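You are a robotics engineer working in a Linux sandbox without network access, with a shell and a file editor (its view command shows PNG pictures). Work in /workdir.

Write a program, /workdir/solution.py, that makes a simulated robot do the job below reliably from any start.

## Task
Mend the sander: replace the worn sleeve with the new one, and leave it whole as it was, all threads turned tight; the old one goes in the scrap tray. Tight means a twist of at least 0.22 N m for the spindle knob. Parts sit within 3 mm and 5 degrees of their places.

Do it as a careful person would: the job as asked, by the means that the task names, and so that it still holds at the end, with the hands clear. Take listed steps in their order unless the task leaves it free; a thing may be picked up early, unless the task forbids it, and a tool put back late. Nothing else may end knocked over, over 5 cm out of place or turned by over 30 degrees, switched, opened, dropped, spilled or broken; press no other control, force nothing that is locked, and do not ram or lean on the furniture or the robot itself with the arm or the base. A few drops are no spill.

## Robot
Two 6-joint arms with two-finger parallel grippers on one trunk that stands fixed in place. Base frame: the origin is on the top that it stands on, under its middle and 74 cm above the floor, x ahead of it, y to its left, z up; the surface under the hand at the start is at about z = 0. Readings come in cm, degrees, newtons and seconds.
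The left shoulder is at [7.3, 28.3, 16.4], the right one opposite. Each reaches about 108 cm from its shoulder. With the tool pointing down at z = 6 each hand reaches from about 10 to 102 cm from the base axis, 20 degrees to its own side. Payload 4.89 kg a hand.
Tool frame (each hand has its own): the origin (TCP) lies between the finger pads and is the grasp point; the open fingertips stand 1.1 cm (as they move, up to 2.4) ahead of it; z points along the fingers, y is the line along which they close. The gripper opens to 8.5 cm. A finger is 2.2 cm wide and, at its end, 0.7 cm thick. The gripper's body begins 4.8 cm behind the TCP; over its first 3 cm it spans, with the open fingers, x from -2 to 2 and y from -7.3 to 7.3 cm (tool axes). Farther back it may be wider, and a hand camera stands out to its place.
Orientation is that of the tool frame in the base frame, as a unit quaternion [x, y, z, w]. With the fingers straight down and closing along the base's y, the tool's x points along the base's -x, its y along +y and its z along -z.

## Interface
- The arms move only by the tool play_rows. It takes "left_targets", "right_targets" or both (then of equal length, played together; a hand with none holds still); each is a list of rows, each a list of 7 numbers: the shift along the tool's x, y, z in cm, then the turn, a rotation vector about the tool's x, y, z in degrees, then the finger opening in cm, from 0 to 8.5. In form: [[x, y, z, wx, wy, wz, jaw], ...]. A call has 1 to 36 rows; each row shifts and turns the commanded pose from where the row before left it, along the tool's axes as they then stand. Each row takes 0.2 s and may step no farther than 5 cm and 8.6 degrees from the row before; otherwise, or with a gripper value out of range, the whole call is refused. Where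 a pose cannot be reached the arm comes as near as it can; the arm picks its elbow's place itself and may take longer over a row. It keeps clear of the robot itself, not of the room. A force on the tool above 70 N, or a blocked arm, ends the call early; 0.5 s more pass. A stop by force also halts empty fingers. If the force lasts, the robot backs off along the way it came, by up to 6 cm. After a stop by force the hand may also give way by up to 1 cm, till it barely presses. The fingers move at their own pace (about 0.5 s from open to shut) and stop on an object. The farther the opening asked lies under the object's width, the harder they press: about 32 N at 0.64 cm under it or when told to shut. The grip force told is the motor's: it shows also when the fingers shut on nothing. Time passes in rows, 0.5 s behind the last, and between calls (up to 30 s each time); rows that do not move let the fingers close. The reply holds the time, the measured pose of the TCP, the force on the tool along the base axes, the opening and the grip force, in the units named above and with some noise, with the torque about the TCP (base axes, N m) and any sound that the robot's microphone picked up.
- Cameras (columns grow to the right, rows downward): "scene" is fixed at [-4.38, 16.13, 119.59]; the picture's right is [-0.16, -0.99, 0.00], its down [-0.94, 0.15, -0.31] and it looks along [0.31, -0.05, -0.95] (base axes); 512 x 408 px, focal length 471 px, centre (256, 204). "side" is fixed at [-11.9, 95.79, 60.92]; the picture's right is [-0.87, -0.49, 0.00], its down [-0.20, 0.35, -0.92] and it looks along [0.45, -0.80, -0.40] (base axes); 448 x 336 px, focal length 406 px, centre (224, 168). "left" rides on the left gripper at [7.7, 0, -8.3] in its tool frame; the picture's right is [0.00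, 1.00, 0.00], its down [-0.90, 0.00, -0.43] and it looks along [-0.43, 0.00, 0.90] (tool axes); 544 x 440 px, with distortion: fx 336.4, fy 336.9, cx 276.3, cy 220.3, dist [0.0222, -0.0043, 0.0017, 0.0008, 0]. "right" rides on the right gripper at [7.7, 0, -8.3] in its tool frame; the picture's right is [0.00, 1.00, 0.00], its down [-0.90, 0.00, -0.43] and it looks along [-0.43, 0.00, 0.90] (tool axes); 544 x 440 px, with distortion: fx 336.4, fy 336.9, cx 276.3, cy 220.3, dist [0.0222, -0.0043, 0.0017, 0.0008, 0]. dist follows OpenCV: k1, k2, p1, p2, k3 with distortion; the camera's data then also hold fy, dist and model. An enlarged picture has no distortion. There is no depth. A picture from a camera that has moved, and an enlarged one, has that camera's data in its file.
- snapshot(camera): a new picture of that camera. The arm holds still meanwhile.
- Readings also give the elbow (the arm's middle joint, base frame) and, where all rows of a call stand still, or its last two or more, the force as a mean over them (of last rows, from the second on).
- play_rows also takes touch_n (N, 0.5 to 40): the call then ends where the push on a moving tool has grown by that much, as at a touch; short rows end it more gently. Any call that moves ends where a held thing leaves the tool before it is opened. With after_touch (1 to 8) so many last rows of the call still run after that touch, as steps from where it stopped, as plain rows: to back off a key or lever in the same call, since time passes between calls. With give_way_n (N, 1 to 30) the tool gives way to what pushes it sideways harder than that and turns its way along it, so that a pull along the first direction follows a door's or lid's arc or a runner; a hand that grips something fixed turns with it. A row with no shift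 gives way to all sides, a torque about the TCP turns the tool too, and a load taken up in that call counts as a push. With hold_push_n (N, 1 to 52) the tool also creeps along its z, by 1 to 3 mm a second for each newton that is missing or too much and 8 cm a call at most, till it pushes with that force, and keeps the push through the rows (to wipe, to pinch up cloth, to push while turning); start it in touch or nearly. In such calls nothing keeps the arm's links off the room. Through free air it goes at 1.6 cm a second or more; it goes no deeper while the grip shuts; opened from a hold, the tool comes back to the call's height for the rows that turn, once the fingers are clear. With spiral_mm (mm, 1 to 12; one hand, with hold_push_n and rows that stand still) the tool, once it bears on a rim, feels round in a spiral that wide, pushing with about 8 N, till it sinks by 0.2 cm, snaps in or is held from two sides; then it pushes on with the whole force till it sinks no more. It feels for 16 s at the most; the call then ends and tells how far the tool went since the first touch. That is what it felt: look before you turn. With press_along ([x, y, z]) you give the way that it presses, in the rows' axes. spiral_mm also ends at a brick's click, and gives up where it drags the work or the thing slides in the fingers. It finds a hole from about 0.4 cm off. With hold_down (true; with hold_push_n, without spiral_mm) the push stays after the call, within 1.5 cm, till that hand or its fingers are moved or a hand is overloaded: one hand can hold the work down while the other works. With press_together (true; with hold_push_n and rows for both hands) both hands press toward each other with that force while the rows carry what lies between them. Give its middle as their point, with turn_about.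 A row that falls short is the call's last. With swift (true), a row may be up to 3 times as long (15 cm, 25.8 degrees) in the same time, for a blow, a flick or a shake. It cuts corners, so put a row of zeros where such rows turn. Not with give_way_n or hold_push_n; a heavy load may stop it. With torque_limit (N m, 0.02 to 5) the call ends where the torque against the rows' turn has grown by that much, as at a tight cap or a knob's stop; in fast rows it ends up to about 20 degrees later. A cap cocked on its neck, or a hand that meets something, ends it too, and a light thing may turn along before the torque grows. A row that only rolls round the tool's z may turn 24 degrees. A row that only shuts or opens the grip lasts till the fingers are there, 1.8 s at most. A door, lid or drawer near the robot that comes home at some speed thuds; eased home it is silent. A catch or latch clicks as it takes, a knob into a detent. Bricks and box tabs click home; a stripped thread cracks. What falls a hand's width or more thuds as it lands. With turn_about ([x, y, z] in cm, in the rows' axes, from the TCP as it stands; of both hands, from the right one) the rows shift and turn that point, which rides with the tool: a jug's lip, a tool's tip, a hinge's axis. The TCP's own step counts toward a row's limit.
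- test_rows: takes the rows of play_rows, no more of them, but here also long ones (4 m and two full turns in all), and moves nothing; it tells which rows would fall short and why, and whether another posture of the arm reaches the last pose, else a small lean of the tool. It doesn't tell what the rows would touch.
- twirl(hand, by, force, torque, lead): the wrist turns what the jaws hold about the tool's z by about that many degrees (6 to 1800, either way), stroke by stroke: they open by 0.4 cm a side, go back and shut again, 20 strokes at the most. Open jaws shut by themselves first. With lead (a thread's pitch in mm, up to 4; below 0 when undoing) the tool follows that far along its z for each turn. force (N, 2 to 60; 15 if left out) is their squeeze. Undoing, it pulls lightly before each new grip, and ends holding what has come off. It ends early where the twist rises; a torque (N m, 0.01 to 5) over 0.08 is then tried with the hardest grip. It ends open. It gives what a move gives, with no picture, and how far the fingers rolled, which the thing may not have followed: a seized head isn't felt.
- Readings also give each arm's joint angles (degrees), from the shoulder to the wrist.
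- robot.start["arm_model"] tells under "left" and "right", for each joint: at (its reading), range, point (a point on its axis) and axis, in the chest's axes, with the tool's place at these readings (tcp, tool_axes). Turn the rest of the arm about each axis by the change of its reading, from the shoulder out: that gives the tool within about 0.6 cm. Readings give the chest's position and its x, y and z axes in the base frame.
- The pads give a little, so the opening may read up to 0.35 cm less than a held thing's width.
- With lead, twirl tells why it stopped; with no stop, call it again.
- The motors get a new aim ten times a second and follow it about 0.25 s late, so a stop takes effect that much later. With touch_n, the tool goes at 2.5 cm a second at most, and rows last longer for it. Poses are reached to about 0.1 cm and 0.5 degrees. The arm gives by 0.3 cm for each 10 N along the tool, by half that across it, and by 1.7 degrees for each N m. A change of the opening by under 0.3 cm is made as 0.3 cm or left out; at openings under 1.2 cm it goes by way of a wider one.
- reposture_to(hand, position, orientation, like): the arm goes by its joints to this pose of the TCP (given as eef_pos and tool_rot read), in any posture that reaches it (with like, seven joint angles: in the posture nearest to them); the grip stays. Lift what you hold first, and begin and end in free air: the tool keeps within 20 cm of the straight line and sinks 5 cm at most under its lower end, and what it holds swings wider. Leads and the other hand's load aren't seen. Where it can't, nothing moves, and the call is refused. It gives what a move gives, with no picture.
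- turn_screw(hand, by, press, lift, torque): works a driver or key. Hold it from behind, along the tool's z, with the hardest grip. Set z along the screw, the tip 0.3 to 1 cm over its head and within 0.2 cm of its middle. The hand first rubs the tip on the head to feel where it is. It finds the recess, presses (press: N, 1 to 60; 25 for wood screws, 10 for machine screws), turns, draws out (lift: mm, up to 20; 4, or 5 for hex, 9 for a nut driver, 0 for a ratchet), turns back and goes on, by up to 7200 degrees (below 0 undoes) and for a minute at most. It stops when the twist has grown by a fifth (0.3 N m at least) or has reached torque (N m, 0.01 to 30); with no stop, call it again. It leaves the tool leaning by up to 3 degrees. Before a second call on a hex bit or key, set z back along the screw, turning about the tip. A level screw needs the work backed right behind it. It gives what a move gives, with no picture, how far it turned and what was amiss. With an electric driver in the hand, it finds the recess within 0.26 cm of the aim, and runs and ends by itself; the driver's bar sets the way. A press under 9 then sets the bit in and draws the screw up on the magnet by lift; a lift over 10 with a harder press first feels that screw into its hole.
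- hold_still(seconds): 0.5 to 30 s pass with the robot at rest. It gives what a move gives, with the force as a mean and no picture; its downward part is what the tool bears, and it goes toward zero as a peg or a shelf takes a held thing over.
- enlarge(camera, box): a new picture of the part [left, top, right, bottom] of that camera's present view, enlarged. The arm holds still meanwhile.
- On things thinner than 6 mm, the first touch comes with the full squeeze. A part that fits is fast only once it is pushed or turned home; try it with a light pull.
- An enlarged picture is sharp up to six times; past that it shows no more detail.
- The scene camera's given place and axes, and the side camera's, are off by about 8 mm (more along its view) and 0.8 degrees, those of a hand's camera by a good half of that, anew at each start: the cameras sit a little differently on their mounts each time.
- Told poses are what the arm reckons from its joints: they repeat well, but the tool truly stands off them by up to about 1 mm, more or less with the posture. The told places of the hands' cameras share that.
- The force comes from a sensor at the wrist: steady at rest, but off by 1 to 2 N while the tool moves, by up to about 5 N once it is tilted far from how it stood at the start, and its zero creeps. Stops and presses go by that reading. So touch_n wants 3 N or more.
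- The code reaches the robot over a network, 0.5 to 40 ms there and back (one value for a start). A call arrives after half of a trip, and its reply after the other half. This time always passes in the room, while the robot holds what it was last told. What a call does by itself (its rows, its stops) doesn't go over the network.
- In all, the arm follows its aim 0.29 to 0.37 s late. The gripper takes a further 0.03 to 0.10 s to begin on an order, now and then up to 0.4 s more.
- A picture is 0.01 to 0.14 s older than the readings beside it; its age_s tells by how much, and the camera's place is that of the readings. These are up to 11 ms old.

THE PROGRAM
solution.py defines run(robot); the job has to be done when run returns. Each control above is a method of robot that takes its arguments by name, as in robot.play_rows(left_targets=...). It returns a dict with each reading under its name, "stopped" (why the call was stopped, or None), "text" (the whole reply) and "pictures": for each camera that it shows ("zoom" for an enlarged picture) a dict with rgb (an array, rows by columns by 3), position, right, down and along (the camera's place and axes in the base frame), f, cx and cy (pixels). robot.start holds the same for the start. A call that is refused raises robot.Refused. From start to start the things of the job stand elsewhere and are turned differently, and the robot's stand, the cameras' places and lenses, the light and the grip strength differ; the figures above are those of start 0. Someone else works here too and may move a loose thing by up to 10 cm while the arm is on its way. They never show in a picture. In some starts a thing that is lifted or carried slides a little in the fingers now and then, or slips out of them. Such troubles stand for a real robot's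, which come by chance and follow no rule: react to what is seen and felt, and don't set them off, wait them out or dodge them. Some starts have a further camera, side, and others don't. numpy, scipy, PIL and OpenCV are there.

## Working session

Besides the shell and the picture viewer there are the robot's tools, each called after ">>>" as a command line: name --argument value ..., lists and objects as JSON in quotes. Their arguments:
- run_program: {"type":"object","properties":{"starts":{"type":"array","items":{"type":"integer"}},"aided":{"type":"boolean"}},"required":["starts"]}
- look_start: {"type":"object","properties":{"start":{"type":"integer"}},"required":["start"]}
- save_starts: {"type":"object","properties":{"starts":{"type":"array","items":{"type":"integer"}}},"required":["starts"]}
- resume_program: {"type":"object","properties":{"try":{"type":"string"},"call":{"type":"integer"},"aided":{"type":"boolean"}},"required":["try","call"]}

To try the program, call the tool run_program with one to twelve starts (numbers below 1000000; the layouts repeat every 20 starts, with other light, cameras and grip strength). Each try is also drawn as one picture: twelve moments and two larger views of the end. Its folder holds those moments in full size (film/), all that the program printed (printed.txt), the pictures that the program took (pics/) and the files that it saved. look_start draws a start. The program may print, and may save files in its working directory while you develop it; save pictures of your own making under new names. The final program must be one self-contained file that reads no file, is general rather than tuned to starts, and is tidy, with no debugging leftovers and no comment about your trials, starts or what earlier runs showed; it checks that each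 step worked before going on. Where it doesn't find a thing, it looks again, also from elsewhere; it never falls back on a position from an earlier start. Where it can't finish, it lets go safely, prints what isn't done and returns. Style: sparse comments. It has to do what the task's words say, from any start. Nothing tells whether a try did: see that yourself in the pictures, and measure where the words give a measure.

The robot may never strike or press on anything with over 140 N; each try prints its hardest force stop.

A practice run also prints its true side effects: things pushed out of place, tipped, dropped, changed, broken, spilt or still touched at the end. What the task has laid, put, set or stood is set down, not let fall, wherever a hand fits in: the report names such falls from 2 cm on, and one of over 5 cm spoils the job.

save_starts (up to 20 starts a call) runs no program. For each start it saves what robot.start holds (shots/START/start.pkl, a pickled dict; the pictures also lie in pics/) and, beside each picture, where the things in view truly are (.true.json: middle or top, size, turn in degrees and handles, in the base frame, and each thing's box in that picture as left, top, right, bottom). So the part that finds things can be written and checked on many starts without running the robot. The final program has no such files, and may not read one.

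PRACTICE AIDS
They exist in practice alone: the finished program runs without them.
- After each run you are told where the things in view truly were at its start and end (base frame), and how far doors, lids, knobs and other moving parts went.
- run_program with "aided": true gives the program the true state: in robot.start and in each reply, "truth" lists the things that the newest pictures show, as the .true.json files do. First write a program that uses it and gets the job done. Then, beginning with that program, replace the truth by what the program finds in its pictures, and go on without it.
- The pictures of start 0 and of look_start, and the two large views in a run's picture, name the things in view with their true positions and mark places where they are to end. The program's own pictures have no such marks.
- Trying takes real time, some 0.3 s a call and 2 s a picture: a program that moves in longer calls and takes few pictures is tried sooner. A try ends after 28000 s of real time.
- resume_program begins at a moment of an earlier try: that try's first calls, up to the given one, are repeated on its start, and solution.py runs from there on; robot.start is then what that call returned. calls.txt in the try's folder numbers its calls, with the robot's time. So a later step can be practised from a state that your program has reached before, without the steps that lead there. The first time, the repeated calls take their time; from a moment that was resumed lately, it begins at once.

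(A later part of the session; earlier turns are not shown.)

>>> run_program --starts '[0,4,6,7,8,10,11,15,16,17,18,19]' --aided true

```text
start 0: the program ran to its end; ended at 46 s after 35 calls; force stops 0; side effects: none; picture: runs/012_start0/film.png
truly, at the start (base frame, cm): new sleeve middle [27.1, -17.9, 3.8], turned -77.0 degrees; collar washer middle [23.2, 6.0, 19.7], turned -90.0 degrees; spindle guard middle [25.9, 6.0, 19.0], turned -90.0 degrees; spindle knob middle [23.2, 6.0, 21.6], turned -90.0 degrees; worn sleeve middle [23.2, 6.0, 15.2], turned -90.0 degrees; scrap top [25.2, 31.0, 0.4], turned -87.0 degrees; leaflet middle [55.3, 41.1, 13.3], turned -85.0 degrees
truly, at the end (base frame, cm): new sleeve middle [27.8, -22.5, 2.2], turned -35.0 degrees; collar washer middle [23.2, 6.0, 19.7], turned -90.0 degrees; spindle guard middle [25.9, 6.0, 19.0], turned -90.0 degrees; spindle knob middle [23.2, 6.0, 21.6], turned -90.0 degrees; worn sleeve middle [23.2, 6.0, 15.2], turned -90.0 degrees; scrap top [25.2, 31.0, 0.4], turned -87.0 degrees; leaflet middle [55.3, 41.1, 13.3], turned -85.0 degrees; wood stain tin middle [58.7, -43.0, 5.9], turned -54.0 degrees
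  NOTE t 42.6 ['heard: thud']
  STOP t 42.6 stopped in row 8 (right hand): the held thing left the tool; the commanded pose is now the measured one
LOST t 42.6 p [32.01, -18.14, 25.43] yaw 90.2 F [-0.1, -0.4, -0.2] M [0.03, 0.0, -0.02] op 3.92 0.1 j6 -70.0 stopped in row 8 (right hand): the held thing left the tool; the commanded pose is now the ['heard: thud']
RESULT [('lost', 2, 'up', [32.01, -18.14, 25.43], ([27.8, -22.5, 2.2], 90))]

start 4: the program ran to its end; ended at 119 s after 86 calls; force stops 0; side effects: none; picture: runs/012_start4/film.png
truly, at the start (base frame, cm): new sleeve middle [42.9, -13.5, 3.8], turned 4.0 degrees; collar washer middle [33.2, 11.0, 19.7], turned -90.0 degrees; spindle guard middle [35.9, 11.0, 19.0], turned -90.0 degrees; spindle knob middle [33.2, 11.0, 21.6], turned -90.0 degrees; worn sleeve middle [33.2, 11.0, 15.2], turned -90.0 degrees; scrap top [35.2, 36.0, 0.4], turned -87.0 degrees; leaflet middle [64.4, 37.5, 13.3], turned -94.0 degrees
truly, at the end (base frame, cm): new sleeve middle [36.2, -13.2, 3.8], turned 11.0 degrees; collar washer middle [33.2, 11.0, 19.7], turned -90.0 degrees; spindle guard middle [35.9, 11.0, 19.0], turned -90.0 degrees; spindle knob middle [33.2, 11.0, 21.6], turned -90.0 degrees; worn sleeve middle [33.2, 11.0, 15.2], turned -90.0 degrees; scrap top [35.2, 36.0, 0.4], turned -87.0 degrees; leaflet middle [64.4, 37.5, 13.3], turned -94.0 degrees
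RESULT []

start 6: the program ran to its end; ended at 113 s after 86 calls; force stops 0; side effects: none; picture: runs/012_start6/film.png
truly, at the start (base frame, cm): new sleeve middle [43.3, -22.9, 3.8], turned -113.0 degrees; collar washer middle [33.2, -4.0, 19.7], turned -90.0 degrees; spindle guard middle [35.9, -4.0, 19.0], turned -90.0 degrees; spindle knob middle [33.2, -4.0, 21.6], turned -90.0 degrees; worn sleeve middle [33.2, -4.0, 15.2], turned -90.0 degrees; scrap top [35.2, 21.0, 0.4], turned -87.0 degrees
truly, at the end (base frame, cm): new sleeve middle [36.1, -28.0, 3.8], turned -124.0 degrees; collar washer middle [33.2, -4.0, 19.7], turned -90.0 degrees; spindle guard middle [35.9, -4.0, 19.0], turned -90.0 degrees; spindle knob middle [33.2, -4.0, 21.6], turned -90.0 degrees; worn sleeve middle [33.2, -4.0, 15.2], turned -90.0 degrees; scrap top [35.2, 21.0, 0.4], turned -87.0 degrees
RESULT [('slid', 2, [0.03, 0.05, 0.86], 0)]

start 7: the program ran to its end; ended at 112 s after 86 calls; force stops 0; side effects: none; picture: runs/012_start7/film.png
truly, at the start (base frame, cm): new sleeve middle [28.6, -15.8, 3.8], turned 172.0 degrees; collar washer middle [33.2, 1.0, 19.7], turned -90.0 degrees; spindle guard middle [35.9, 1.0, 19.0], turned -90.0 degrees; spindle knob middle [33.2, 1.0, 21.6], turned -90.0 degrees; worn sleeve middle [33.2, 1.0, 15.2], turned -90.0 degrees; scrap top [35.2, 26.0, 0.4], turned -87.0 degrees; leaflet middle [62.1, 36.8, 13.3], turned -75.0 degrees; scrap tray middle [35.2, 26.0, 1.5], turned -87.0 degrees
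truly, at the end (base frame, cm): new sleeve middle [36.3, -23.1, 3.8], turned 169.0 degrees; collar washer middle [33.2, 1.0, 19.7], turned -90.0 degrees; spindle guard middle [35.9, 1.0, 19.0], turned -90.0 degrees; spindle knob middle [33.2, 1.0, 21.6], turned -90.0 degrees; worn sleeve middle [33.2, 1.0, 15.2], turned -90.0 degrees; scrap top [35.2, 26.0, 0.4], turned -87.0 degrees; leaflet middle [62.1, 36.8, 13.3], turned -75.0 degrees; scrap tray middle [35.2, 26.0, 1.5], turned -87.0 degrees
RESULT [('slid', 0, [0.0, 0.01, 0.33], 0)]

start 8: the program ran to its end; ended at 113 s after 86 calls; force stops 0; side effects: none; picture: runs/012_start8/film.png
truly, at the start (base frame, cm): new sleeve middle [29.9, -18.4, 3.8], turned -45.0 degrees; collar washer middle [23.2, 1.0, 19.7], turned -90.0 degrees; spindle guard middle [25.9, 1.0, 19.0], turned -90.0 degrees; spindle knob middle [23.2, 1.0, 21.6], turned -90.0 degrees; worn sleeve middle [23.2, 1.0, 15.2], turned -90.0 degrees; scrap top [25.2, 26.0, 0.4], turned -87.0 degrees; leaflet middle [51.3, 30.4, 13.3], turned -80.0 degrees; wood stain tin middle [58.7, -48.0, 5.9], turned -54.0 degrees
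truly, at the end (base frame, cm): new sleeve middle [32.0, -23.0, 3.8], turned -35.0 degrees; collar washer middle [23.2, 1.0, 19.7], turned -90.0 degrees; spindle guard middle [25.9, 1.0, 19.0], turned -90.0 degrees; spindle knob middle [23.2, 1.0, 21.6], turned -90.0 degrees; worn sleeve middle [23.2, 1.0, 15.2], turned -90.0 degrees; scrap top [25.2, 26.0, 0.4], turned -87.0 degrees; leaflet middle [51.3, 30.4, 13.3], turned -80.0 degrees; wood stain tin middle [58.7, -48.0, 5.9], turned -54.0 degrees
RESULT []

start 10: the program ran to its end; ended at 116 s after 86 calls; force stops 0; side effects: none; picture: runs/012_start10/film.png
truly, at the start (base frame, cm): new sleeve middle [39.1, -28.4, 3.8], turned 163.0 degrees; collar washer middle [28.2, -4.0, 19.7], turned -90.0 degrees; spindle guard middle [30.9, -4.0, 19.0], turned -90.0 degrees; spindle knob middle [28.2, -4.0, 21.6], turned -90.0 degrees; worn sleeve middle [28.2, -4.0, 15.2], turned -90.0 degrees; scrap top [30.2, 21.0, 0.4], turned -87.0 degrees
truly, at the end (base frame, cm): new sleeve middle [32.0, -28.0, 3.8], turned 169.0 degrees; collar washer middle [28.2, -4.0, 19.7], turned -90.0 degrees; spindle guard middle [30.9, -4.0, 19.0], turned -90.0 degrees; spindle knob middle [28.2, -4.0, 21.6], turned -90.0 degrees; worn sleeve middle [28.2, -4.0, 15.2], turned -90.0 degrees; scrap top [30.2, 21.0, 0.4], turned -87.0 degrees
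RESULT []

start 11: the program ran to its end; ended at 116 s after 86 calls; force stops 0; side effects: none; picture: runs/012_start11/film.png
truly, at the start (base frame, cm): new sleeve middle [30.1, -21.1, 3.8], turned -37.0 degrees; collar washer middle [23.2, -4.0, 19.7], turned -90.0 degrees; spindle guard middle [25.9, -4.0, 19.0], turned -90.0 degrees; spindle knob middle [23.2, -4.0, 21.6], turned -90.0 degrees; worn sleeve middle [23.2, -4.0, 15.2], turned -90.0 degrees; scrap top [25.2, 21.0, 0.4], turned -87.0 degrees
truly, at the end (base frame, cm): new sleeve middle [32.1, -28.0, 3.8], turned -34.0 degrees; collar washer middle [23.2, -4.0, 19.7], turned -90.0 degrees; spindle guard middle [25.9, -4.0, 19.0], turned -90.0 degrees; spindle knob middle [23.2, -4.0, 21.6], turned -90.0 degrees; worn sleeve middle [23.2, -4.0, 15.2], turned -90.0 degrees; scrap top [25.2, 21.0, 0.4], turned -87.0 degrees; wood stain tin middle [58.7, -53.0, 5.9], turned -54.0 degrees
.8 ['head pan, tilt: [11.6, 62.3]']
  NOTE t 34.9 ['head pan, tilt: [11.6, 62.3]']
  NOTE t 35.8 ['head pan, tilt: [11.6, 62.3]']
  NOTE t 37.1 ['head pan, tilt: [11.6, 62.3]']
  NOTE t 38.4 ['head pan, tilt: [11.6, 62.3]']
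  NOTE t 39.5 ['head pan, tilt: [11.6, 62.3]']
  NOTE t 41.8 ['head pan, tilt: [11.6, 62.3]']
  NOTE t 43.3 ['head pan, tilt: [11.6, 62.3]']
  NOTE t 44.6 ['head pan, tilt: [11.6, 62.3]']
  NOTE t 46.7 ['head pan, tilt: [11.6, 62.3]']
  NOTE t 49.5 ['head pan, tilt: [11.6, 62.3]']
  NOTE t 50.5 ['head pan, tilt: [11.6, 62.3]']
  NOTE t 51.4 ['head pan, tilt: [11.6, 62.3]']
  NOTE t 52.7 ['head pan, tilt: [11.6, 62.3]']
  NOTE t 54.1 ['head pan, tilt: [11.6, 62.3]']
  NOTE t 55.6 ['head pan, tilt: [11.6, 62.3]']
  NOTE t 57.9 ['head pan, tilt: [11.6, 62.3]']
  NOTE t 59.4 ['head pan, tilt: [11.6, 62.3]']
  NOTE t 60.7 ['head pan, tilt: [11.6, 62.3]']
  NOTE t 62.8 ['head pan, tilt: [11.6, 62.3]']
  NOTE t 65.5 ['head pan, tilt: [11.6, 62.3]']
  NOTE t 66.6 ['head pan, tilt: [11.6, 62.3]']
  NOTE t 67.5 ['head pan, tilt: [11.6, 62.3]']
  NOTE t 68.8 ['head pan, tilt: [11.6, 62.3]']
  NOTE t 70.1 ['head pan, tilt: [11.6, 62.3]']
  NOTE t 71.2 ['head pan, tilt: [11.6, 62.3]']
  NOTE t 73.5 ['head pan, tilt: [11.6, 62.3]']
  NOTE t 75.0 ['head pan, tilt: [11.6, 62.3]']
  NOTE t 76.5 ['head pan, tilt: [11.6, 62.3]']
  NOTE t 78.6 ['head pan, tilt: [11.6, 62.3]']
  NOTE t 81.4 ['head pan, tilt: [11.6, 62.3]']
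  NOTE t 82.5 ['head pan, tilt: [11.6, 62.3]']
  NOTE t 83.4 ['head pan, tilt: [11.6, 62.3]']
  NOTE t 84.7 ['head pan, tilt: [11.6, 62.3]']
  NOTE t 86.0 ['head pan, tilt: [11.6, 62.3]']
  NOTE t 87.1 ['head pan, tilt: [11.6, 62.3]']
  NOTE t 89.4 ['head pan, tilt: [11.6, 62.3]']
  NOTE t 90.9 ['head pan, tilt: [11.6, 62.3]']
  NOTE t 92.4 ['head pan, tilt: [11.6, 62.3]']
  NOTE t 94.5 ['head pan, tilt: [11.6, 62.3]']
  NOTE t 97.2 ['head pan, tilt: [11.6, 62.3]']
  NOTE t 98.3 ['head pan, tilt: [11.6, 62.3]']
  NOTE t 99.2 ['head pan, tilt: [11.6, 62.3]']
  NOTE t 100.5 ['head pan, tilt: [11.6, 62.3]']
  NOTE t 101.8 ['head pan, tilt: [11.6, 62.3]']
  NOTE t 102.9 ['head pan, tilt: [11.6, 62.3]']
  NOTE t 105.4 ['head pan, tilt: [11.6, 62.3]']
  NOTE t 106.7 ['head pan, tilt: [11.6, 62.3]']
  NOTE t 108.2 ['head pan, tilt: [11.6, 62.3]']
  NOTE t 110.1 ['head pan, tilt: [11.6, 62.3]']
  NOTE t 112.9 ['head pan, tilt: [11.6, 62.3]']
  NOTE t 114.0 ['head pan, tilt: [11.6, 62.3]']
  NOTE t 116.0 ['head pan, tilt: [11.6, 62.3]']
RESULT []

start 15: the program ran to its end; ended at 117 s after 86 calls; force stops 0; side effects: none; picture: runs/012_start15/film.png
truly, at the start (base frame, cm): new sleeve middle [27.2, -11.9, 3.8], turned 53.0 degrees; collar washer middle [23.2, 6.0, 19.7], turned -90.0 degrees; spindle guard middle [25.9, 6.0, 19.0], turned -90.0 degrees; worn sleeve middle [23.2, 6.0, 15.2], turned -90.0 degrees; scrap top [25.2, 31.0, 0.4], turned -87.0 degrees; leaflet middle [44.1, 43.1, 13.3], turned -85.0 degrees
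truly, at the end (base frame, cm): new sleeve middle [32.0, -18.0, 3.8], turned 56.0 degrees; collar washer middle [23.2, 6.0, 19.7], turned -90.0 degrees; spindle guard middle [25.9, 6.0, 19.0], turned -90.0 degrees; worn sleeve middle [23.2, 6.0, 15.2], turned -90.0 degrees; scrap top [25.2, 31.0, 0.4], turned -87.0 degrees; leaflet middle [44.1, 43.1, 13.3], turned -85.0 degrees; wood stain tin middle [58.7, -43.0, 5.9], turned -54.0 degrees
 NOTE t 36.0 ['head pan, tilt: [19.6, 64.0]']
  NOTE t 36.9 ['head pan, tilt: [19.6, 64.0]']
  NOTE t 38.2 ['head pan, tilt: [19.6, 64.0]']
  NOTE t 39.5 ['head pan, tilt: [19.6, 64.0]']
  NOTE t 40.8 ['head pan, tilt: [19.6, 64.0]']
  NOTE t 43.1 ['head pan, tilt: [19.6, 64.0]']
  NOTE t 44.6 ['head pan, tilt: [19.6, 64.0]']
  NOTE t 46.1 ['head pan, tilt: [19.6, 64.0]']
  NOTE t 48.2 ['head pan, tilt: [19.6, 64.0]']
  NOTE t 51.0 ['head pan, tilt: [19.6, 64.0]']
  NOTE t 52.0 ['head pan, tilt: [19.6, 64.0]']
  NOTE t 52.9 ['head pan, tilt: [19.6, 64.0]']
  NOTE t 54.2 ['head pan, tilt: [19.6, 64.0]']
  NOTE t 55.5 ['head pan, tilt: [19.6, 64.0]']
  NOTE t 56.8 ['head pan, tilt: [19.6, 64.0]']
  NOTE t 59.1 ['head pan, tilt: [19.6, 64.0]']
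  NOTE t 60.6 ['head pan, tilt: [19.6, 64.0]']
  NOTE t 62.1 ['head pan, tilt: [19.6, 64.0]']
  NOTE t 64.0 ['head pan, tilt: [19.6, 64.0]']
  NOTE t 66.7 ['head pan, tilt: [19.6, 64.0]']
  NOTE t 67.8 ['head pan, tilt: [19.6, 64.0]']
  NOTE t 68.7 ['head pan, tilt: [19.6, 64.0]']
  NOTE t 70.0 ['head pan, tilt: [19.6, 64.0]']
  NOTE t 71.3 ['head pan, tilt: [19.6, 64.0]']
  NOTE t 72.4 ['head pan, tilt: [19.6, 64.0]']
  NOTE t 74.7 ['head pan, tilt: [19.6, 64.0]']
  NOTE t 76.2 ['head pan, tilt: [19.6, 64.0]']
  NOTE t 77.6 ['head pan, tilt: [19.6, 64.0]']
  NOTE t 79.7 ['head pan, tilt: [19.6, 64.0]']
  NOTE t 82.5 ['head pan, tilt: [19.6, 64.0]']
  NOTE t 83.6 ['head pan, tilt: [19.6, 64.0]']
  NOTE t 84.5 ['head pan, tilt: [19.6, 64.0]']
  NOTE t 85.8 ['head pan, tilt: [19.6, 64.0]']
  NOTE t 87.1 ['head pan, tilt: [19.6, 64.0]']
  NOTE t 88.4 ['head pan, tilt: [19.6, 64.0]']
  NOTE t 90.7 ['head pan, tilt: [19.6, 64.0]']
  NOTE t 92.0 ['head pan, tilt: [19.6, 64.0]']
  NOTE t 93.4 ['head pan, tilt: [19.6, 64.0]']
  NOTE t 95.5 ['head pan, tilt: [19.6, 64.0]']
  NOTE t 98.3 ['head pan, tilt: [19.6, 64.0]']
  NOTE t 99.4 ['head pan, tilt: [19.6, 64.0]']
  NOTE t 100.3 ['head pan, tilt: [19.6, 64.0]']
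  NOTE t 101.6 ['head pan, tilt: [19.6, 64.0]']
  NOTE t 102.8 ['head pan, tilt: [19.6, 64.0]']
  NOTE t 104.0 ['head pan, tilt: [19.6, 64.0]']
  NOTE t 106.3 ['head pan, tilt: [19.6, 64.0]']
  NOTE t 107.8 ['head pan, tilt: [19.6, 64.0]']
  NOTE t 109.2 ['head pan, tilt: [19.6, 64.0]']
  NOTE t 111.3 ['head pan, tilt: [19.6, 64.0]']
  NOTE t 114.1 ['head pan, tilt: [19.6, 64.0]']
  NOTE t 115.2 ['head pan, tilt: [19.6, 64.0]']
  NOTE t 117.3 ['head pan, tilt: [19.6, 64.0]']
RESULT [('slid', 3, [-0.03, -0.12, 0.22], 0)]

start 16: the program ran to its end; ended at 108 s after 86 calls; force stops 0; side effects: none; picture: runs/012_start16/film.png
truly, at the start (base frame, cm): new sleeve middle [33.7, -15.1, 3.8], turned 127.0 degrees; collar washer middle [28.2, 6.0, 19.7], turned -90.0 degrees; spindle guard middle [30.9, 6.0, 19.0], turned -90.0 degrees; spindle knob middle [28.2, 6.0, 21.6], turned -90.0 degrees; worn sleeve middle [28.2, 6.0, 15.2], turned -90.0 degrees; scrap top [30.2, 31.0, 0.4], turned -87.0 degrees; leaflet middle [57.5, 44.8, 13.3], turned -77.0 degrees
truly, at the end (base frame, cm): new sleeve middle [32.2, -18.1, 3.8], turned 124.0 degrees; collar washer middle [28.2, 6.0, 19.7], turned -90.0 degrees; spindle guard middle [30.9, 6.0, 19.0], turned -90.0 degrees; spindle knob middle [28.2, 6.0, 21.6], turned -90.0 degrees; worn sleeve middle [28.2, 6.0, 15.2], turned -90.0 degrees; scrap top [30.2, 31.0, 0.4], turned -87.0 degrees; leaflet middle [57.5, 44.8, 13.3], turned -77.0 degrees
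RESULT []

start 17: the program ran to its end; ended at 108 s after 81 calls; force stops 0; side effects: none; picture: runs/012_start17/film.png
truly, at the start (base frame, cm): new sleeve middle [29.3, -18.2, 3.8], turned 18.0 degrees; collar washer middle [28.2, 11.0, 19.7], turned -90.0 degrees; spindle guard middle [30.9, 11.0, 19.0], turned -90.0 degrees; spindle knob middle [28.2, 11.0, 21.6], turned -90.0 degrees; worn sleeve middle [28.2, 11.0, 15.2], turned -90.0 degrees; scrap top [30.2, 36.0, 0.4], turned -87.0 degrees; leaflet middle [55.3, 45.3, 13.3], turned -106.0 degrees; scrap tray middle [30.2, 36.0, 1.5], turned -87.0 degrees
truly, at the end (base frame, cm): new sleeve middle [32.0, -13.0, 3.8], turned 17.0 degrees; collar washer middle [28.2, 11.0, 19.7], turned -90.0 degrees; spindle guard middle [30.9, 11.0, 19.0], turned -90.0 degrees; spindle knob middle [28.2, 11.0, 21.6], turned -90.0 degrees; worn sleeve middle [28.2, 11.0, 15.2], turned -90.0 degrees; scrap top [30.2, 36.0, 0.4], turned -87.0 degrees; leaflet middle [55.3, 45.3, 13.3], turned -106.0 degrees; scrap tray middle [30.2, 36.0, 1.5], turned -87.0 degrees
RESULT [('moved', 0, [33.4, -10.0, 3.8])]

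start 18: the program ran to its end; ended at 111 s after 86 calls; force stops 0; side effects: none; picture: runs/012_start18/film.png
truly, at the start (base frame, cm): new sleeve middle [28.6, -13.4, 3.8], turned 141.0 degrees; collar washer middle [33.2, 11.0, 19.7], turned -90.0 degrees; spindle guard middle [35.9, 11.0, 19.0], turned -90.0 degrees; spindle knob middle [33.2, 11.0, 21.6], turned -90.0 degrees; worn sleeve middle [33.2, 11.0, 15.2], turned -90.0 degrees; scrap top [35.2, 36.0, 0.4], turned -87.0 degrees; leaflet middle [63.9, 39.9, 13.3], turned -85.0 degrees
truly, at the end (base frame, cm): new sleeve middle [36.1, -13.1, 3.8], turned 145.0 degrees; collar washer middle [33.2, 11.0, 19.7], turned -90.0 degrees; spindle guard middle [35.9, 11.0, 19.0], turned -90.0 degrees; spindle knob middle [33.2, 11.0, 21.6], turned -90.0 degrees; worn sleeve middle [33.2, 11.0, 15.2], turned -90.0 degrees; scrap top [35.2, 36.0, 0.4], turned -87.0 degrees; leaflet middle [63.9, 39.9, 13.3], turned -85.0 degrees
RESULT []

start 19: the program ran to its end; ended at 110 s after 86 calls; force stops 0; side effects: none; picture: runs/012_start19/film.png
truly, at the start (base frame, cm): new sleeve middle [34.7, -13.7, 3.8], turned -101.0 degrees; collar washer middle [28.2, 6.0, 19.7], turned -90.0 degrees; spindle guard middle [30.9, 6.0, 19.0], turned -90.0 degrees; spindle knob middle [28.2, 6.0, 21.6], turned -90.0 degrees; worn sleeve middle [28.2, 6.0, 15.2], turned -90.0 degrees; scrap top [30.2, 31.0, 0.4], turned -87.0 degrees
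truly, at the end (base frame, cm): new sleeve middle [32.1, -18.0, 3.8], turned -101.0 degrees; collar washer middle [28.2, 6.0, 19.7], turned -90.0 degrees; spindle guard middle [30.9, 6.0, 19.0], turned -90.0 degrees; spindle knob middle [28.2, 6.0, 21.6], turned -90.0 degrees; worn sleeve middle [28.2, 6.0, 15.2], turned -90.0 degrees; scrap top [30.2, 31.0, 0.4], turned -87.0 degrees
RESULT [('slid', 2, [-0.01, -0.27, 0.01], 0)]
```

```bash
cd /workdir; ls; ls dev runs; cat dev/lib1.py; cat dev/a3.py
```

```text
dev
mont.py
pics
runs
shots
solution.py
start0
tab.py
dev:
a1.py
a2.py
a3.py
e1.py
e2.py
e3.py
e4.py
e5.py
e6.py
e7.py
lib0.py
lib1.py

runs:
002_start0
003_start0
004_start0
005_start0
006_start0
007_start0
008_start0
009_start0
009_start18
009_start9
010_start0
010_start9
011_start0
011_start1
011_start2
011_start3
011_start5
011_start9
012_start0
012_start10
012_start11
012_start15
012_start16
012_start17
012_start18
012_start19
012_start4
012_start6
012_start7
012_start8
import numpy as np, cv2, pickle
from scipy.spatial.transform import Rotation as Rot
DOWN=np.diag([-1.,1.,-1.])
def rz(a): return Rot.from_euler('z',a,degrees=True).as_matrix()
def ry(a): return Rot.from_euler('y',a,degrees=True).as_matrix()
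def down(yaw=0,tilt=0): return rz(yaw)@ry(-tilt)@DOWN
def wrap(a): return (a+180)%360-180
class Lost(Exception): pass
class Arm:
    def __init__(s,robot,hand,st):
        s.robot=robot;s.hand=hand;s.st=st;s.jaw=st[hand+'_opening'] if st[hand+'_opening']<8.4 else 8.5
        if st[hand+'_grasp_force']>3: s.jaw=0
    @property
    def p(s): return np.array(s.st[s.hand+'_eef_pos'])
    @property
    def R(s): return Rot.from_quat(s.st[s.hand+'_tool_rot']).as_matrix()
    @property
    def F(s): return np.array(s.st[s.hand+'_force'])
    @property
    def M(s): return np.array(s.st[s.hand+'_moment'])
    @property
    def j(s): return s.st[s.hand+'_joint angles']
    @property
    def yaw(s):
        y=np.degrees(np.arctan2(-s.R[0,1],s.R[1,1])); ref=(s.j[0]-s.j[-1])*(1 if s.hand=='right' else -1)
        return ref+wrap(y-ref)
    def show(s,tag=''):
        h=s.hand;t=s.st
        print(tag,'t',t['t'],'p',t[h+'_eef_pos'],'yaw %.1f'%s.yaw,'F',t[h+'_force'],'M',t[h+'_moment'],'op',t[h+'_opening'],t[h+'_grasp_force'],'j6',t[h+'_joint angles'][-1],(t['stopped'] or '')[:90],s.extra())
    def extra(s): return [l[:200] for l in s.st['text'].split('\n') if not l.startswith(('left_','right_','chest','t:','right joints','left joints','stopped in'))]
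    def take(s,r):
        s.st.clear(); s.st.update(r)
        if s.extra(): print('  NOTE t',r['t'],s.extra())
        if r['stopped'] and 'as was asked' not in r['stopped']: print('  STOP t',r['t'],r['stopped'])
        if r['stopped'] and 'left the tool' in r['stopped']: s.show('LOST'); raise Lost
        return r
    def rows(s,rows,**kw):
        for i in range(0,len(rows),36):
            r=s.take(s.robot.play_rows(**{s.hand+'_targets':[[float(v) for v in r] for r in rows[i:i+36]]},**kw))
            if r['stopped']: break
        return r
    def plan(s,p,yaw,step=4.,p0=None,y0=None):
        R0=s.R if p0 is None else down(y0)
        if p0 is None: p0,y0=s.p,s.yaw
        d=np.array(p,float)-p0
        lean=Rot.from_matrix(R0.T@down(y0)).as_rotvec(degrees=True)
        turn=20 if np.linalg.norm(d)<.01 else 8
        n=int(max(1,np.ceil(np.linalg.norm(d)/step),np.ceil(np.hypot(yaw-y0,np.linalg.norm(lean))/turn)))
        Rs=[rz((yaw-y0)*i/n)@R0@Rot.from_rotvec(lean*i/n,degrees=True).as_matrix() for i in range(n+1)]
        return [[*(a.T@d/n),*Rot.from_matrix(a.T@b).as_rotvec(degrees=True),s.jaw] for a,b in zip(Rs,Rs[1:])]
    def roll(s,a,rise=0,turn=22,**kw):
        n=int(np.ceil(abs(a)/turn))
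        return s.rows([[0,0,-rise/n,0,0,-a/n,s.jaw]]*n,**kw)
    def go(s,p,yaw=None,step=4.,fine=False,**kw):
        yaw=s.yaw if yaw is None else yaw
        r=s.rows(s.plan(p,yaw,step),**kw)
        if fine and not r['stopped']:
            for k in range(3):
                if np.linalg.norm(s.p-p)<.035 and Rot.from_matrix(s.R.T@down(yaw)).magnitude()<.004: break
                r=s.rows(s.plan(p,yaw,step))
        return r
    def by(s,d,step=4.,**kw):
        n=int(np.ceil(np.linalg.norm(d)/step))
        return s.rows([[*(s.R.T@np.array(d,float)/n),0,0,0,s.jaw]]*n,**kw)
    def grip(s,j):
        s.jaw=j; return s.rows([[0,0,0,0,0,0,j]])
    def snap(s):
        r=s.robot.snapshot(camera=s.hand); s.seen=r; return r['pictures'][s.hand]
    def zoom(s,box):
        r=s.robot.enlarge(camera=s.hand,box=box); s.seen=r; return r['pictures']['zoom']
    def can(s,*legs):
        rows=[];p0=y0=None
        for p,y in legs:
            rows+=s.plan(p,y,15,p0,y0) if p0 is not None and False else []
            R0=s.R if p0 is None else down(y0)
            if p0 is None: p0,y0=s.p,s.yaw
            n=int(max(1,np.ceil(abs(y-y0)/60)))
            for i in range(n): rows.append([*((rz((y-y0)*i/n)@R0).T@(np.array(p)-p0)/n),0,0,-(y-y0)/n,s.jaw])
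            p0,y0=np.array(p,float),y
        r=s.robot.test_rows(**{s.hand+'_targets':[[float(v) for v in r] for r in rows]})
        return 'fall short' not in r['text'],r['text']
def truth(r,name):
    return ([t for t in r['truth'] if t['name']==name]+[None])[0]
def tr(r):
    print('    ','; '.join('%s %s y%s t%s'%(t['name'],t['centre'],t['yaw'],t['tilt']) for t in r['truth'] if 'centre' in t and t['name'] not in('leaflet','wood stain tin')))
def run(robot):
    st=dict(robot.start)
    A=Arm(robot,'right',st);L=Arm(robot,'left',st)
    c=np.array(truth(st,'worn sleeve')['centre'][:2])
    ns=np.array(truth(st,'new sleeve')['centre'][:2])
    tray=np.array(truth(robot.start,'scrap')['top'][:2])
    P=lambda xy,z:np.array([xy[0],xy[1],z])
    ref={}
    def inhand(name,tag,A=A,zoom=None):
        A.snap() if zoom is None else A.zoom(zoom)
        t=truth(A.seen,name)
        if t is None or st[A.hand+'_grasp_force']<2 or st[A.hand+'_opening']<1: print('INHAND',tag,name,'not held',t);A.show();raise Lost
        o=A.R.T@(np.array(t['centre'])-A.p)
        if tag=='grip': ref[name]=o
        print('SLID' if np.linalg.norm(o-ref[name])>.2 or t['tilt']>1 else 'INHAND',tag,name,(o-ref[name]).round(2),'tilt',t['tilt'],'yaw',round(wrap(t['yaw']-A.yaw)),'op',st[A.hand+'_opening'],st[A.hand+'_grasp_force'],'t',st['t'],t['centre'])
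        ref[name]=o
        return A.R@o
    def where(name,guess,z,yaw,A=A):
        A.go(P(guess,z),yaw);A.snap();t=truth(A.seen,name)
        print('MOVED' if t is None or np.linalg.norm(t['centre'][:2]-guess)>.8 else 'WHERE',name,guess,t and (t['centre'],t['tilt']),'t',st['t'])
        if t is None or t['tilt']>10: raise SystemExit
        return np.array(t['centre']),t['yaw']
    def setdown(xy,z,yaw,opening,name,top,A=A):
        A.go(P(xy,top),yaw);o=inhand(name,'across',A)
        A.go(P(xy,z+2.5),yaw);inhand(name,'low',A)
        A.by([0,0,-3.5],step=.25,touch_n=3);A.show('set')
        A.grip(opening);A.go(P(xy,top),yaw)
    spots=[c+[25,-6]];taken=[ns,spots[0]]
    for need in (8,8):
        cand=[np.array([x,y]) for x in np.arange(20,c[0]+8,1.5) for y in np.arange(-58,c[1]-20,1.5)]+[c+[29,-20],c+[30,-34]]
        cand=[q for q in cand if min(np.linalg.norm(q-t) for t in taken)>need+3 and np.linalg.norm(q-[6,-42])>29]
        q=min(cand,key=lambda q:np.linalg.norm(q-c))
        spots.append(q);taken.append(q)
    Z=[186,220,366,366]
    spec={'spindle guard':(4.5,0,8.0),'spindle knob':(4.8,0,2.1),'collar washer':(4.2,0,2.15),'worn sleeve':(6.3,4.0,4.0),'new sleeve':(6.3,4.0,4.0)}
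    def pick(name,guess,yaw,A=A,z=None):
        op,gr,dz=spec[name]
        A.grip(8.5);A.go(P(A.p,max(A.p[2],34)));A.go(P(guess,34),yaw)
        q,y=where(name,guess,34 if z is None else z+dz+10,yaw,A)
        A.grip(op)
        q,y=where(name,q[:2],q[2]+dz+5,yaw,A)
        if name=='spindle guard': yaw=180+wrap(y+90);q=q+rz(y+90)@[-.5,0,0]
        A.go(q+[0,0,dz+2],yaw);A.go(q+[0,0,dz],yaw,step=1,fine=True);A.grip(gr);inhand(name,'grip',A,None if 'guard' in name else Z)
    def job(name,A,first,then,yaw):
        for k in range(3):
            try:
                first() if k==0 else pick(name,pos,yaw,A)
                return then()
            except Lost:
                pos=A.p[:2];A.grip(8.5);A.go(P(A.p,max(A.p[2],34)));A.snap();t=truth(A.seen,name) or truth(robot.snapshot(camera='scene'),name)
                print('FELL',name,t and (t['centre'],t['tilt']))
                if t is None: raise SystemExit
                pos=np.array(t['centre'][:2])
    def lift(name,z,A=A):
        A.by([0,0,3],step=.75);inhand(name,'up3',A)
        if z>A.p[2]+1: A.go(P(A.p,z),step=3);inhand(name,'up',A)
    try:
        L.go([38,46,50],0)
        A.go([30,0,50],0);A.snap()
        A.go([30,-28,50],0);A.snap()
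        for y,z in ((-90,36),(0,42),(90,34),(180,36)):
            A.go(P(c+[2,0],z),y);A.snap()
        n='spindle guard'
        def then(): lift(n,31);A.by([12,0,0]);setdown(spots[0],15.8,180,4.5,n,32)
        job(n,A,lambda:pick(n,c+[2.7,0],180,z=19),then,180)
        A.grip(8.5)
        for y,z in ((180,32),(90,28),(0,30),(-90,28)):
            A.go(P(c,z),y);A.snap();A.zoom([186,140,366,286])
        y0=A.j[0]-166;n='spindle knob'
        def first():
            A.grip(4.6);A.go(P(c,26),y0);A.go(P(c,23.6),y0,step=1,fine=True);A.grip(0)
            for k in range(14):
                A.roll(330,rise=.115,turn=23.6);f0=A.F[2];z=A.p[2]
                if k>3:
                    A.by([0,0,.3],step=.1,touch_n=4)
                    if not st['stopped'] and A.F[2]>f0-2.5: break
                d=A.R.T@(P(c,z)-A.p)
                A.rows([[0,0,0,0,0,0,4.4],[*d,0,0,0,4.4]]+[[0,0,0,0,0,(A.yaw-y0)/14,4.4]]*14+[[0,0,0,0,0,0,0]])
            A.show('off after %d'%(k+1));inhand(n,'grip',zoom=Z)
        def then(): lift(n,28);A.roll(90.01-A.yaw);setdown(spots[1],3.3,90,5,n,28)
        job(n,A,first,then,90)
        n='collar washer'
        def then(): lift(n,28);setdown(spots[2],2.9,90,4.2,n,28)
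        job(n,A,lambda:pick(n,c,90,z=19.7),then,90)
        A.go([35,-30,40],90)
        L.go(P(c,40),0);L.snap();n='worn sleeve'
        def then():
            lift(n,32.5,L);t=truth(L.seen,'rubber drum');print('DRUM',t and t['centre'],L.F)
            setdown(tray,8.2,-90,5.8,n,32.5,L)
        job(n,L,lambda:pick(n,c,-90,L,15.2),then,-90)
        L.grip(8.5);L.snap();L.go([38,46,50],0)
        n='new sleeve'
        def then():
            lift(n,32.5);A.go(P(c,32.5),90);o=inhand(n,'over')
            A.go(P(c,23.5)-o,90,step=1.5,fine=True);inhand(n,'before');A.by([0,0,-9],step=.5,touch_n=8);A.show('sleeve on');inhand(n,'on');A.grip(6.3);A.go(P(c,28),90);A.snap()
        job(n,A,lambda:pick(n,ns,90,z=3.8),then,90)
        n='collar washer'
        def then():
            lift(n,28);A.go(P(c,28),90);o=inhand(n,'over',zoom=Z)
            A.go(P(c,23.5)-o,90,step=1.5,fine=True);inhand(n,'before');A.by([0,0,-4.5],step=.3,touch_n=5);A.show('washer on');A.grip(4.2);A.go(P(c,28),90);A.snap()
        job(n,A,lambda:pick(n,spots[2],90,z=.7),then,90)
        n='spindle knob'
        def then():
            lift(n,28);A.go(P(c,28));y1=A.j[0]+166;A.roll(y1-A.yaw);o=inhand(n,'over',zoom=Z)
            A.go(P(c,24)-o,y1,step=1.5,fine=True);inhand(n,'before');A.by([0,0,-2.5],step=.2,touch_n=4);A.show('knob on');inhand(n,'on')
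            for k in range(12):
                A.roll(-330,rise=-.115,turn=23.6 if k<5 else 10,torque_limit=.15);A.show('turned');z=A.p[2]
                if st['stopped']: break
                d=A.R.T@(P(c,z)-A.p)
                A.rows([[0,0,0,0,0,0,4.4],[*d,0,0,0,4.4]]+[[0,0,0,0,0,(A.yaw-y1)/14,4.4]]*14+[[0,0,0,0,0,0,0]])
            for k in range(15):
                A.roll(-1.5);A.show('tight')
                if A.M[2]>.4: break
            A.grip(4.8);A.go(P(c,34));A.snap()
        job(n,A,lambda:pick(n,spots[1],90,z=1.2),then,90)
        n='spindle guard'
        def then():
            lift(n,31.5);A.go(P(c+[12,0],31.5),180);o=inhand(n,'near')
            A.go(P(c+[2.7,0],22)-o,180,step=2,fine=True);o=inhand(n,'over');A.go(P(c+[2.7,0],21.5)-o,180,step=2,fine=True);A.zoom([186,50,366,196])
            A.by([0,0,-3.7],step=.25,touch_n=5);A.show('guard on');inhand(n,'on');A.grip(4.5);A.go(P(c,42));A.snap();tr(A.seen)
        job(n,A,lambda:pick(n,spots[0]+[.5,0],180,z=7.8),then,180)
    except SystemExit:
        print('ABORT');robot.snapshot(camera='scene')
        for H in (A,L):
            H.grip(8.5);H.go(P(H.p,max(H.p[2],40)));H.snap();tr(H.seen)
    for k in range(12): print('.'*150)
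```

```bash
cd /workdir; cat mont.py tab.py; ls shots/0 shots/0/pics; cat shots/0/pics/*scene*.true.json | head -150
```

```text
import sys,numpy as np
from PIL import Image, ImageDraw
def mont(files,out,cols=3,scale=1.0):
    ims=[Image.open(f).convert('RGB') for f in files]
    if scale!=1: ims=[i.resize((int(i.width*scale),int(i.height*scale)),Image.LANCZOS) for i in ims]
    w=max(i.width for i in ims);h=max(i.height for i in ims)
    rows=(len(ims)+cols-1)//cols
    M=Image.new('RGB',(w*min(cols,len(ims)),h*rows))
    d=ImageDraw.Draw(M)
    for k,i in enumerate(ims):
        M.paste(i,((k%cols)*w,(k//cols)*h)); d.text(((k%cols)*w+3,(k//cols)*h+3),'/'.join(files[k].split('/')[-3::2]),fill=(255,255,0))
    M.save(out)
if __name__=='__main__':
    mont(sys.argv[4:],sys.argv[1],int(sys.argv[2]),float(sys.argv[3]))
import json,pickle,glob
for s in range(20):
    d=pickle.load(open(f'shots/{s}/start.pkl','rb'))
    T=json.load(open(f'shots/{s}/pics/000_scene.true.json'))['things']
    P=d['pictures']
    print('==',s,list(P),d['left_eef_pos'],d['right_eef_pos'],d['chest position'],P['scene']['position'],P['scene']['f'],P['left']['f'],d['arm_model']['left']['point'][0])
    for t in T:
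        print('   ',t['name'],t.get('centre',t.get('top')),t['size'],t['yaw'],t.get('foot_top_z'))
shots/0:
pics
start.pkl

shots/0/pics:
000_left.json
000_left.png
000_left.true.json
000_right.json
000_right.png
000_right.true.json
000_scene.json
000_scene.png
000_scene.true.json
000_side.json
000_side.png
000_side.true.json
{"time_s": 0.0, "things": [{"name": "new sleeve", "centre": [27.1, -17.9, 3.8], "size": [4.3, 4.3, 7.6], "yaw": -77.0, "tilt": 0, "foot_top_z": [0.0, 7.6], "box": [354, 203, 377, 228]}, {"name": "collar washer", "centre": [23.2, 6.0, 19.7], "size": [4.6, 4.6, 1.4], "yaw": -90.0, "tilt": 0, "foot_top_z": [19.0, 20.4], "box": [271, 231, 289, 238]}, {"name": "spindle guard", "centre": [25.9, 6.0, 19.0], "size": [7.2, 10.2, 15.6], "yaw": -90.0, "tilt": 0, "foot_top_z": [11.2, 26.8], "box": [258, 197, 299, 237]}, {"name": "spindle knob", "centre": [23.2, 6.0, 21.6], "size": [3.4, 3.4, 2.4], "yaw": -90.0, "tilt": 0, "foot_top_z": [20.4, 22.8]}, {"name": "worn sleeve", "centre": [23.2, 6.0, 15.2], "size": [4.3, 4.3, 7.6], "yaw": -90.0, "tilt": 0, "foot_top_z": [11.4, 19.0], "box": [269, 233, 288, 245]}, {"name": "scrap", "top": [25.2, 31.0, 0.4], "size": [14.4, 10.4], "yaw": -87.0}, {"name": "leaflet", "centre": [55.3, 41.1, 13.3], "size": [42.0, 19.3, 26.5], "yaw": -85.0, "tilt": 0, "foot_top_z": [0.0, 26.5], "box": [20, 67, 213, 203]}]}
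```

```bash
cd /workdir; ls runs/011_start1/pics | head -80; python3 mont.py /tmp/m.png 4 0.75 $(ls runs/011_start1/pics/*.png | head -16)
```

```text
000_left.json
000_left.png
000_right.json
000_right.png
000_scene.json
000_scene.png
000_side.json
000_side.png
003_right.json
003_right.png
006_right.json
006_right.png
008_right.json
008_right.png
011_right.json
011_right.png
013_right.json
013_right.png
016_right.json
016_right.png
021_right.json
021_right.png
025_right.json
025_right.png
030_right.json
030_right.png
033_right.json
033_right.png
036_right.json
036_right.png
038_right.json
038_right.png
046_right.json
046_right.png
047_zoom.json
047_zoom.png
049_right.json
049_right.png
050_zoom.json
050_zoom.png
053_right.json
053_right.png
054_zoom.json
054_zoom.png
056_right.json
056_right.png
057_zoom.json
057_zoom.png
093_zoom.json
093_zoom.png
095_right.json
095_right.png
099_right.json
099_right.png
101_right.json
101_right.png
110_right.json
110_right.png
114_right.json
114_right.png
121_zoom.json
121_zoom.png
124_right.json
124_right.png
126_right.json
126_right.png
128_right.json
128_right.png
130_right.json
130_right.png
137_left.json
137_left.png
143_left.json
143_left.png
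146_left.json
146_left.png
154_zoom.json
154_zoom.png
156_left.json
156_left.png
```

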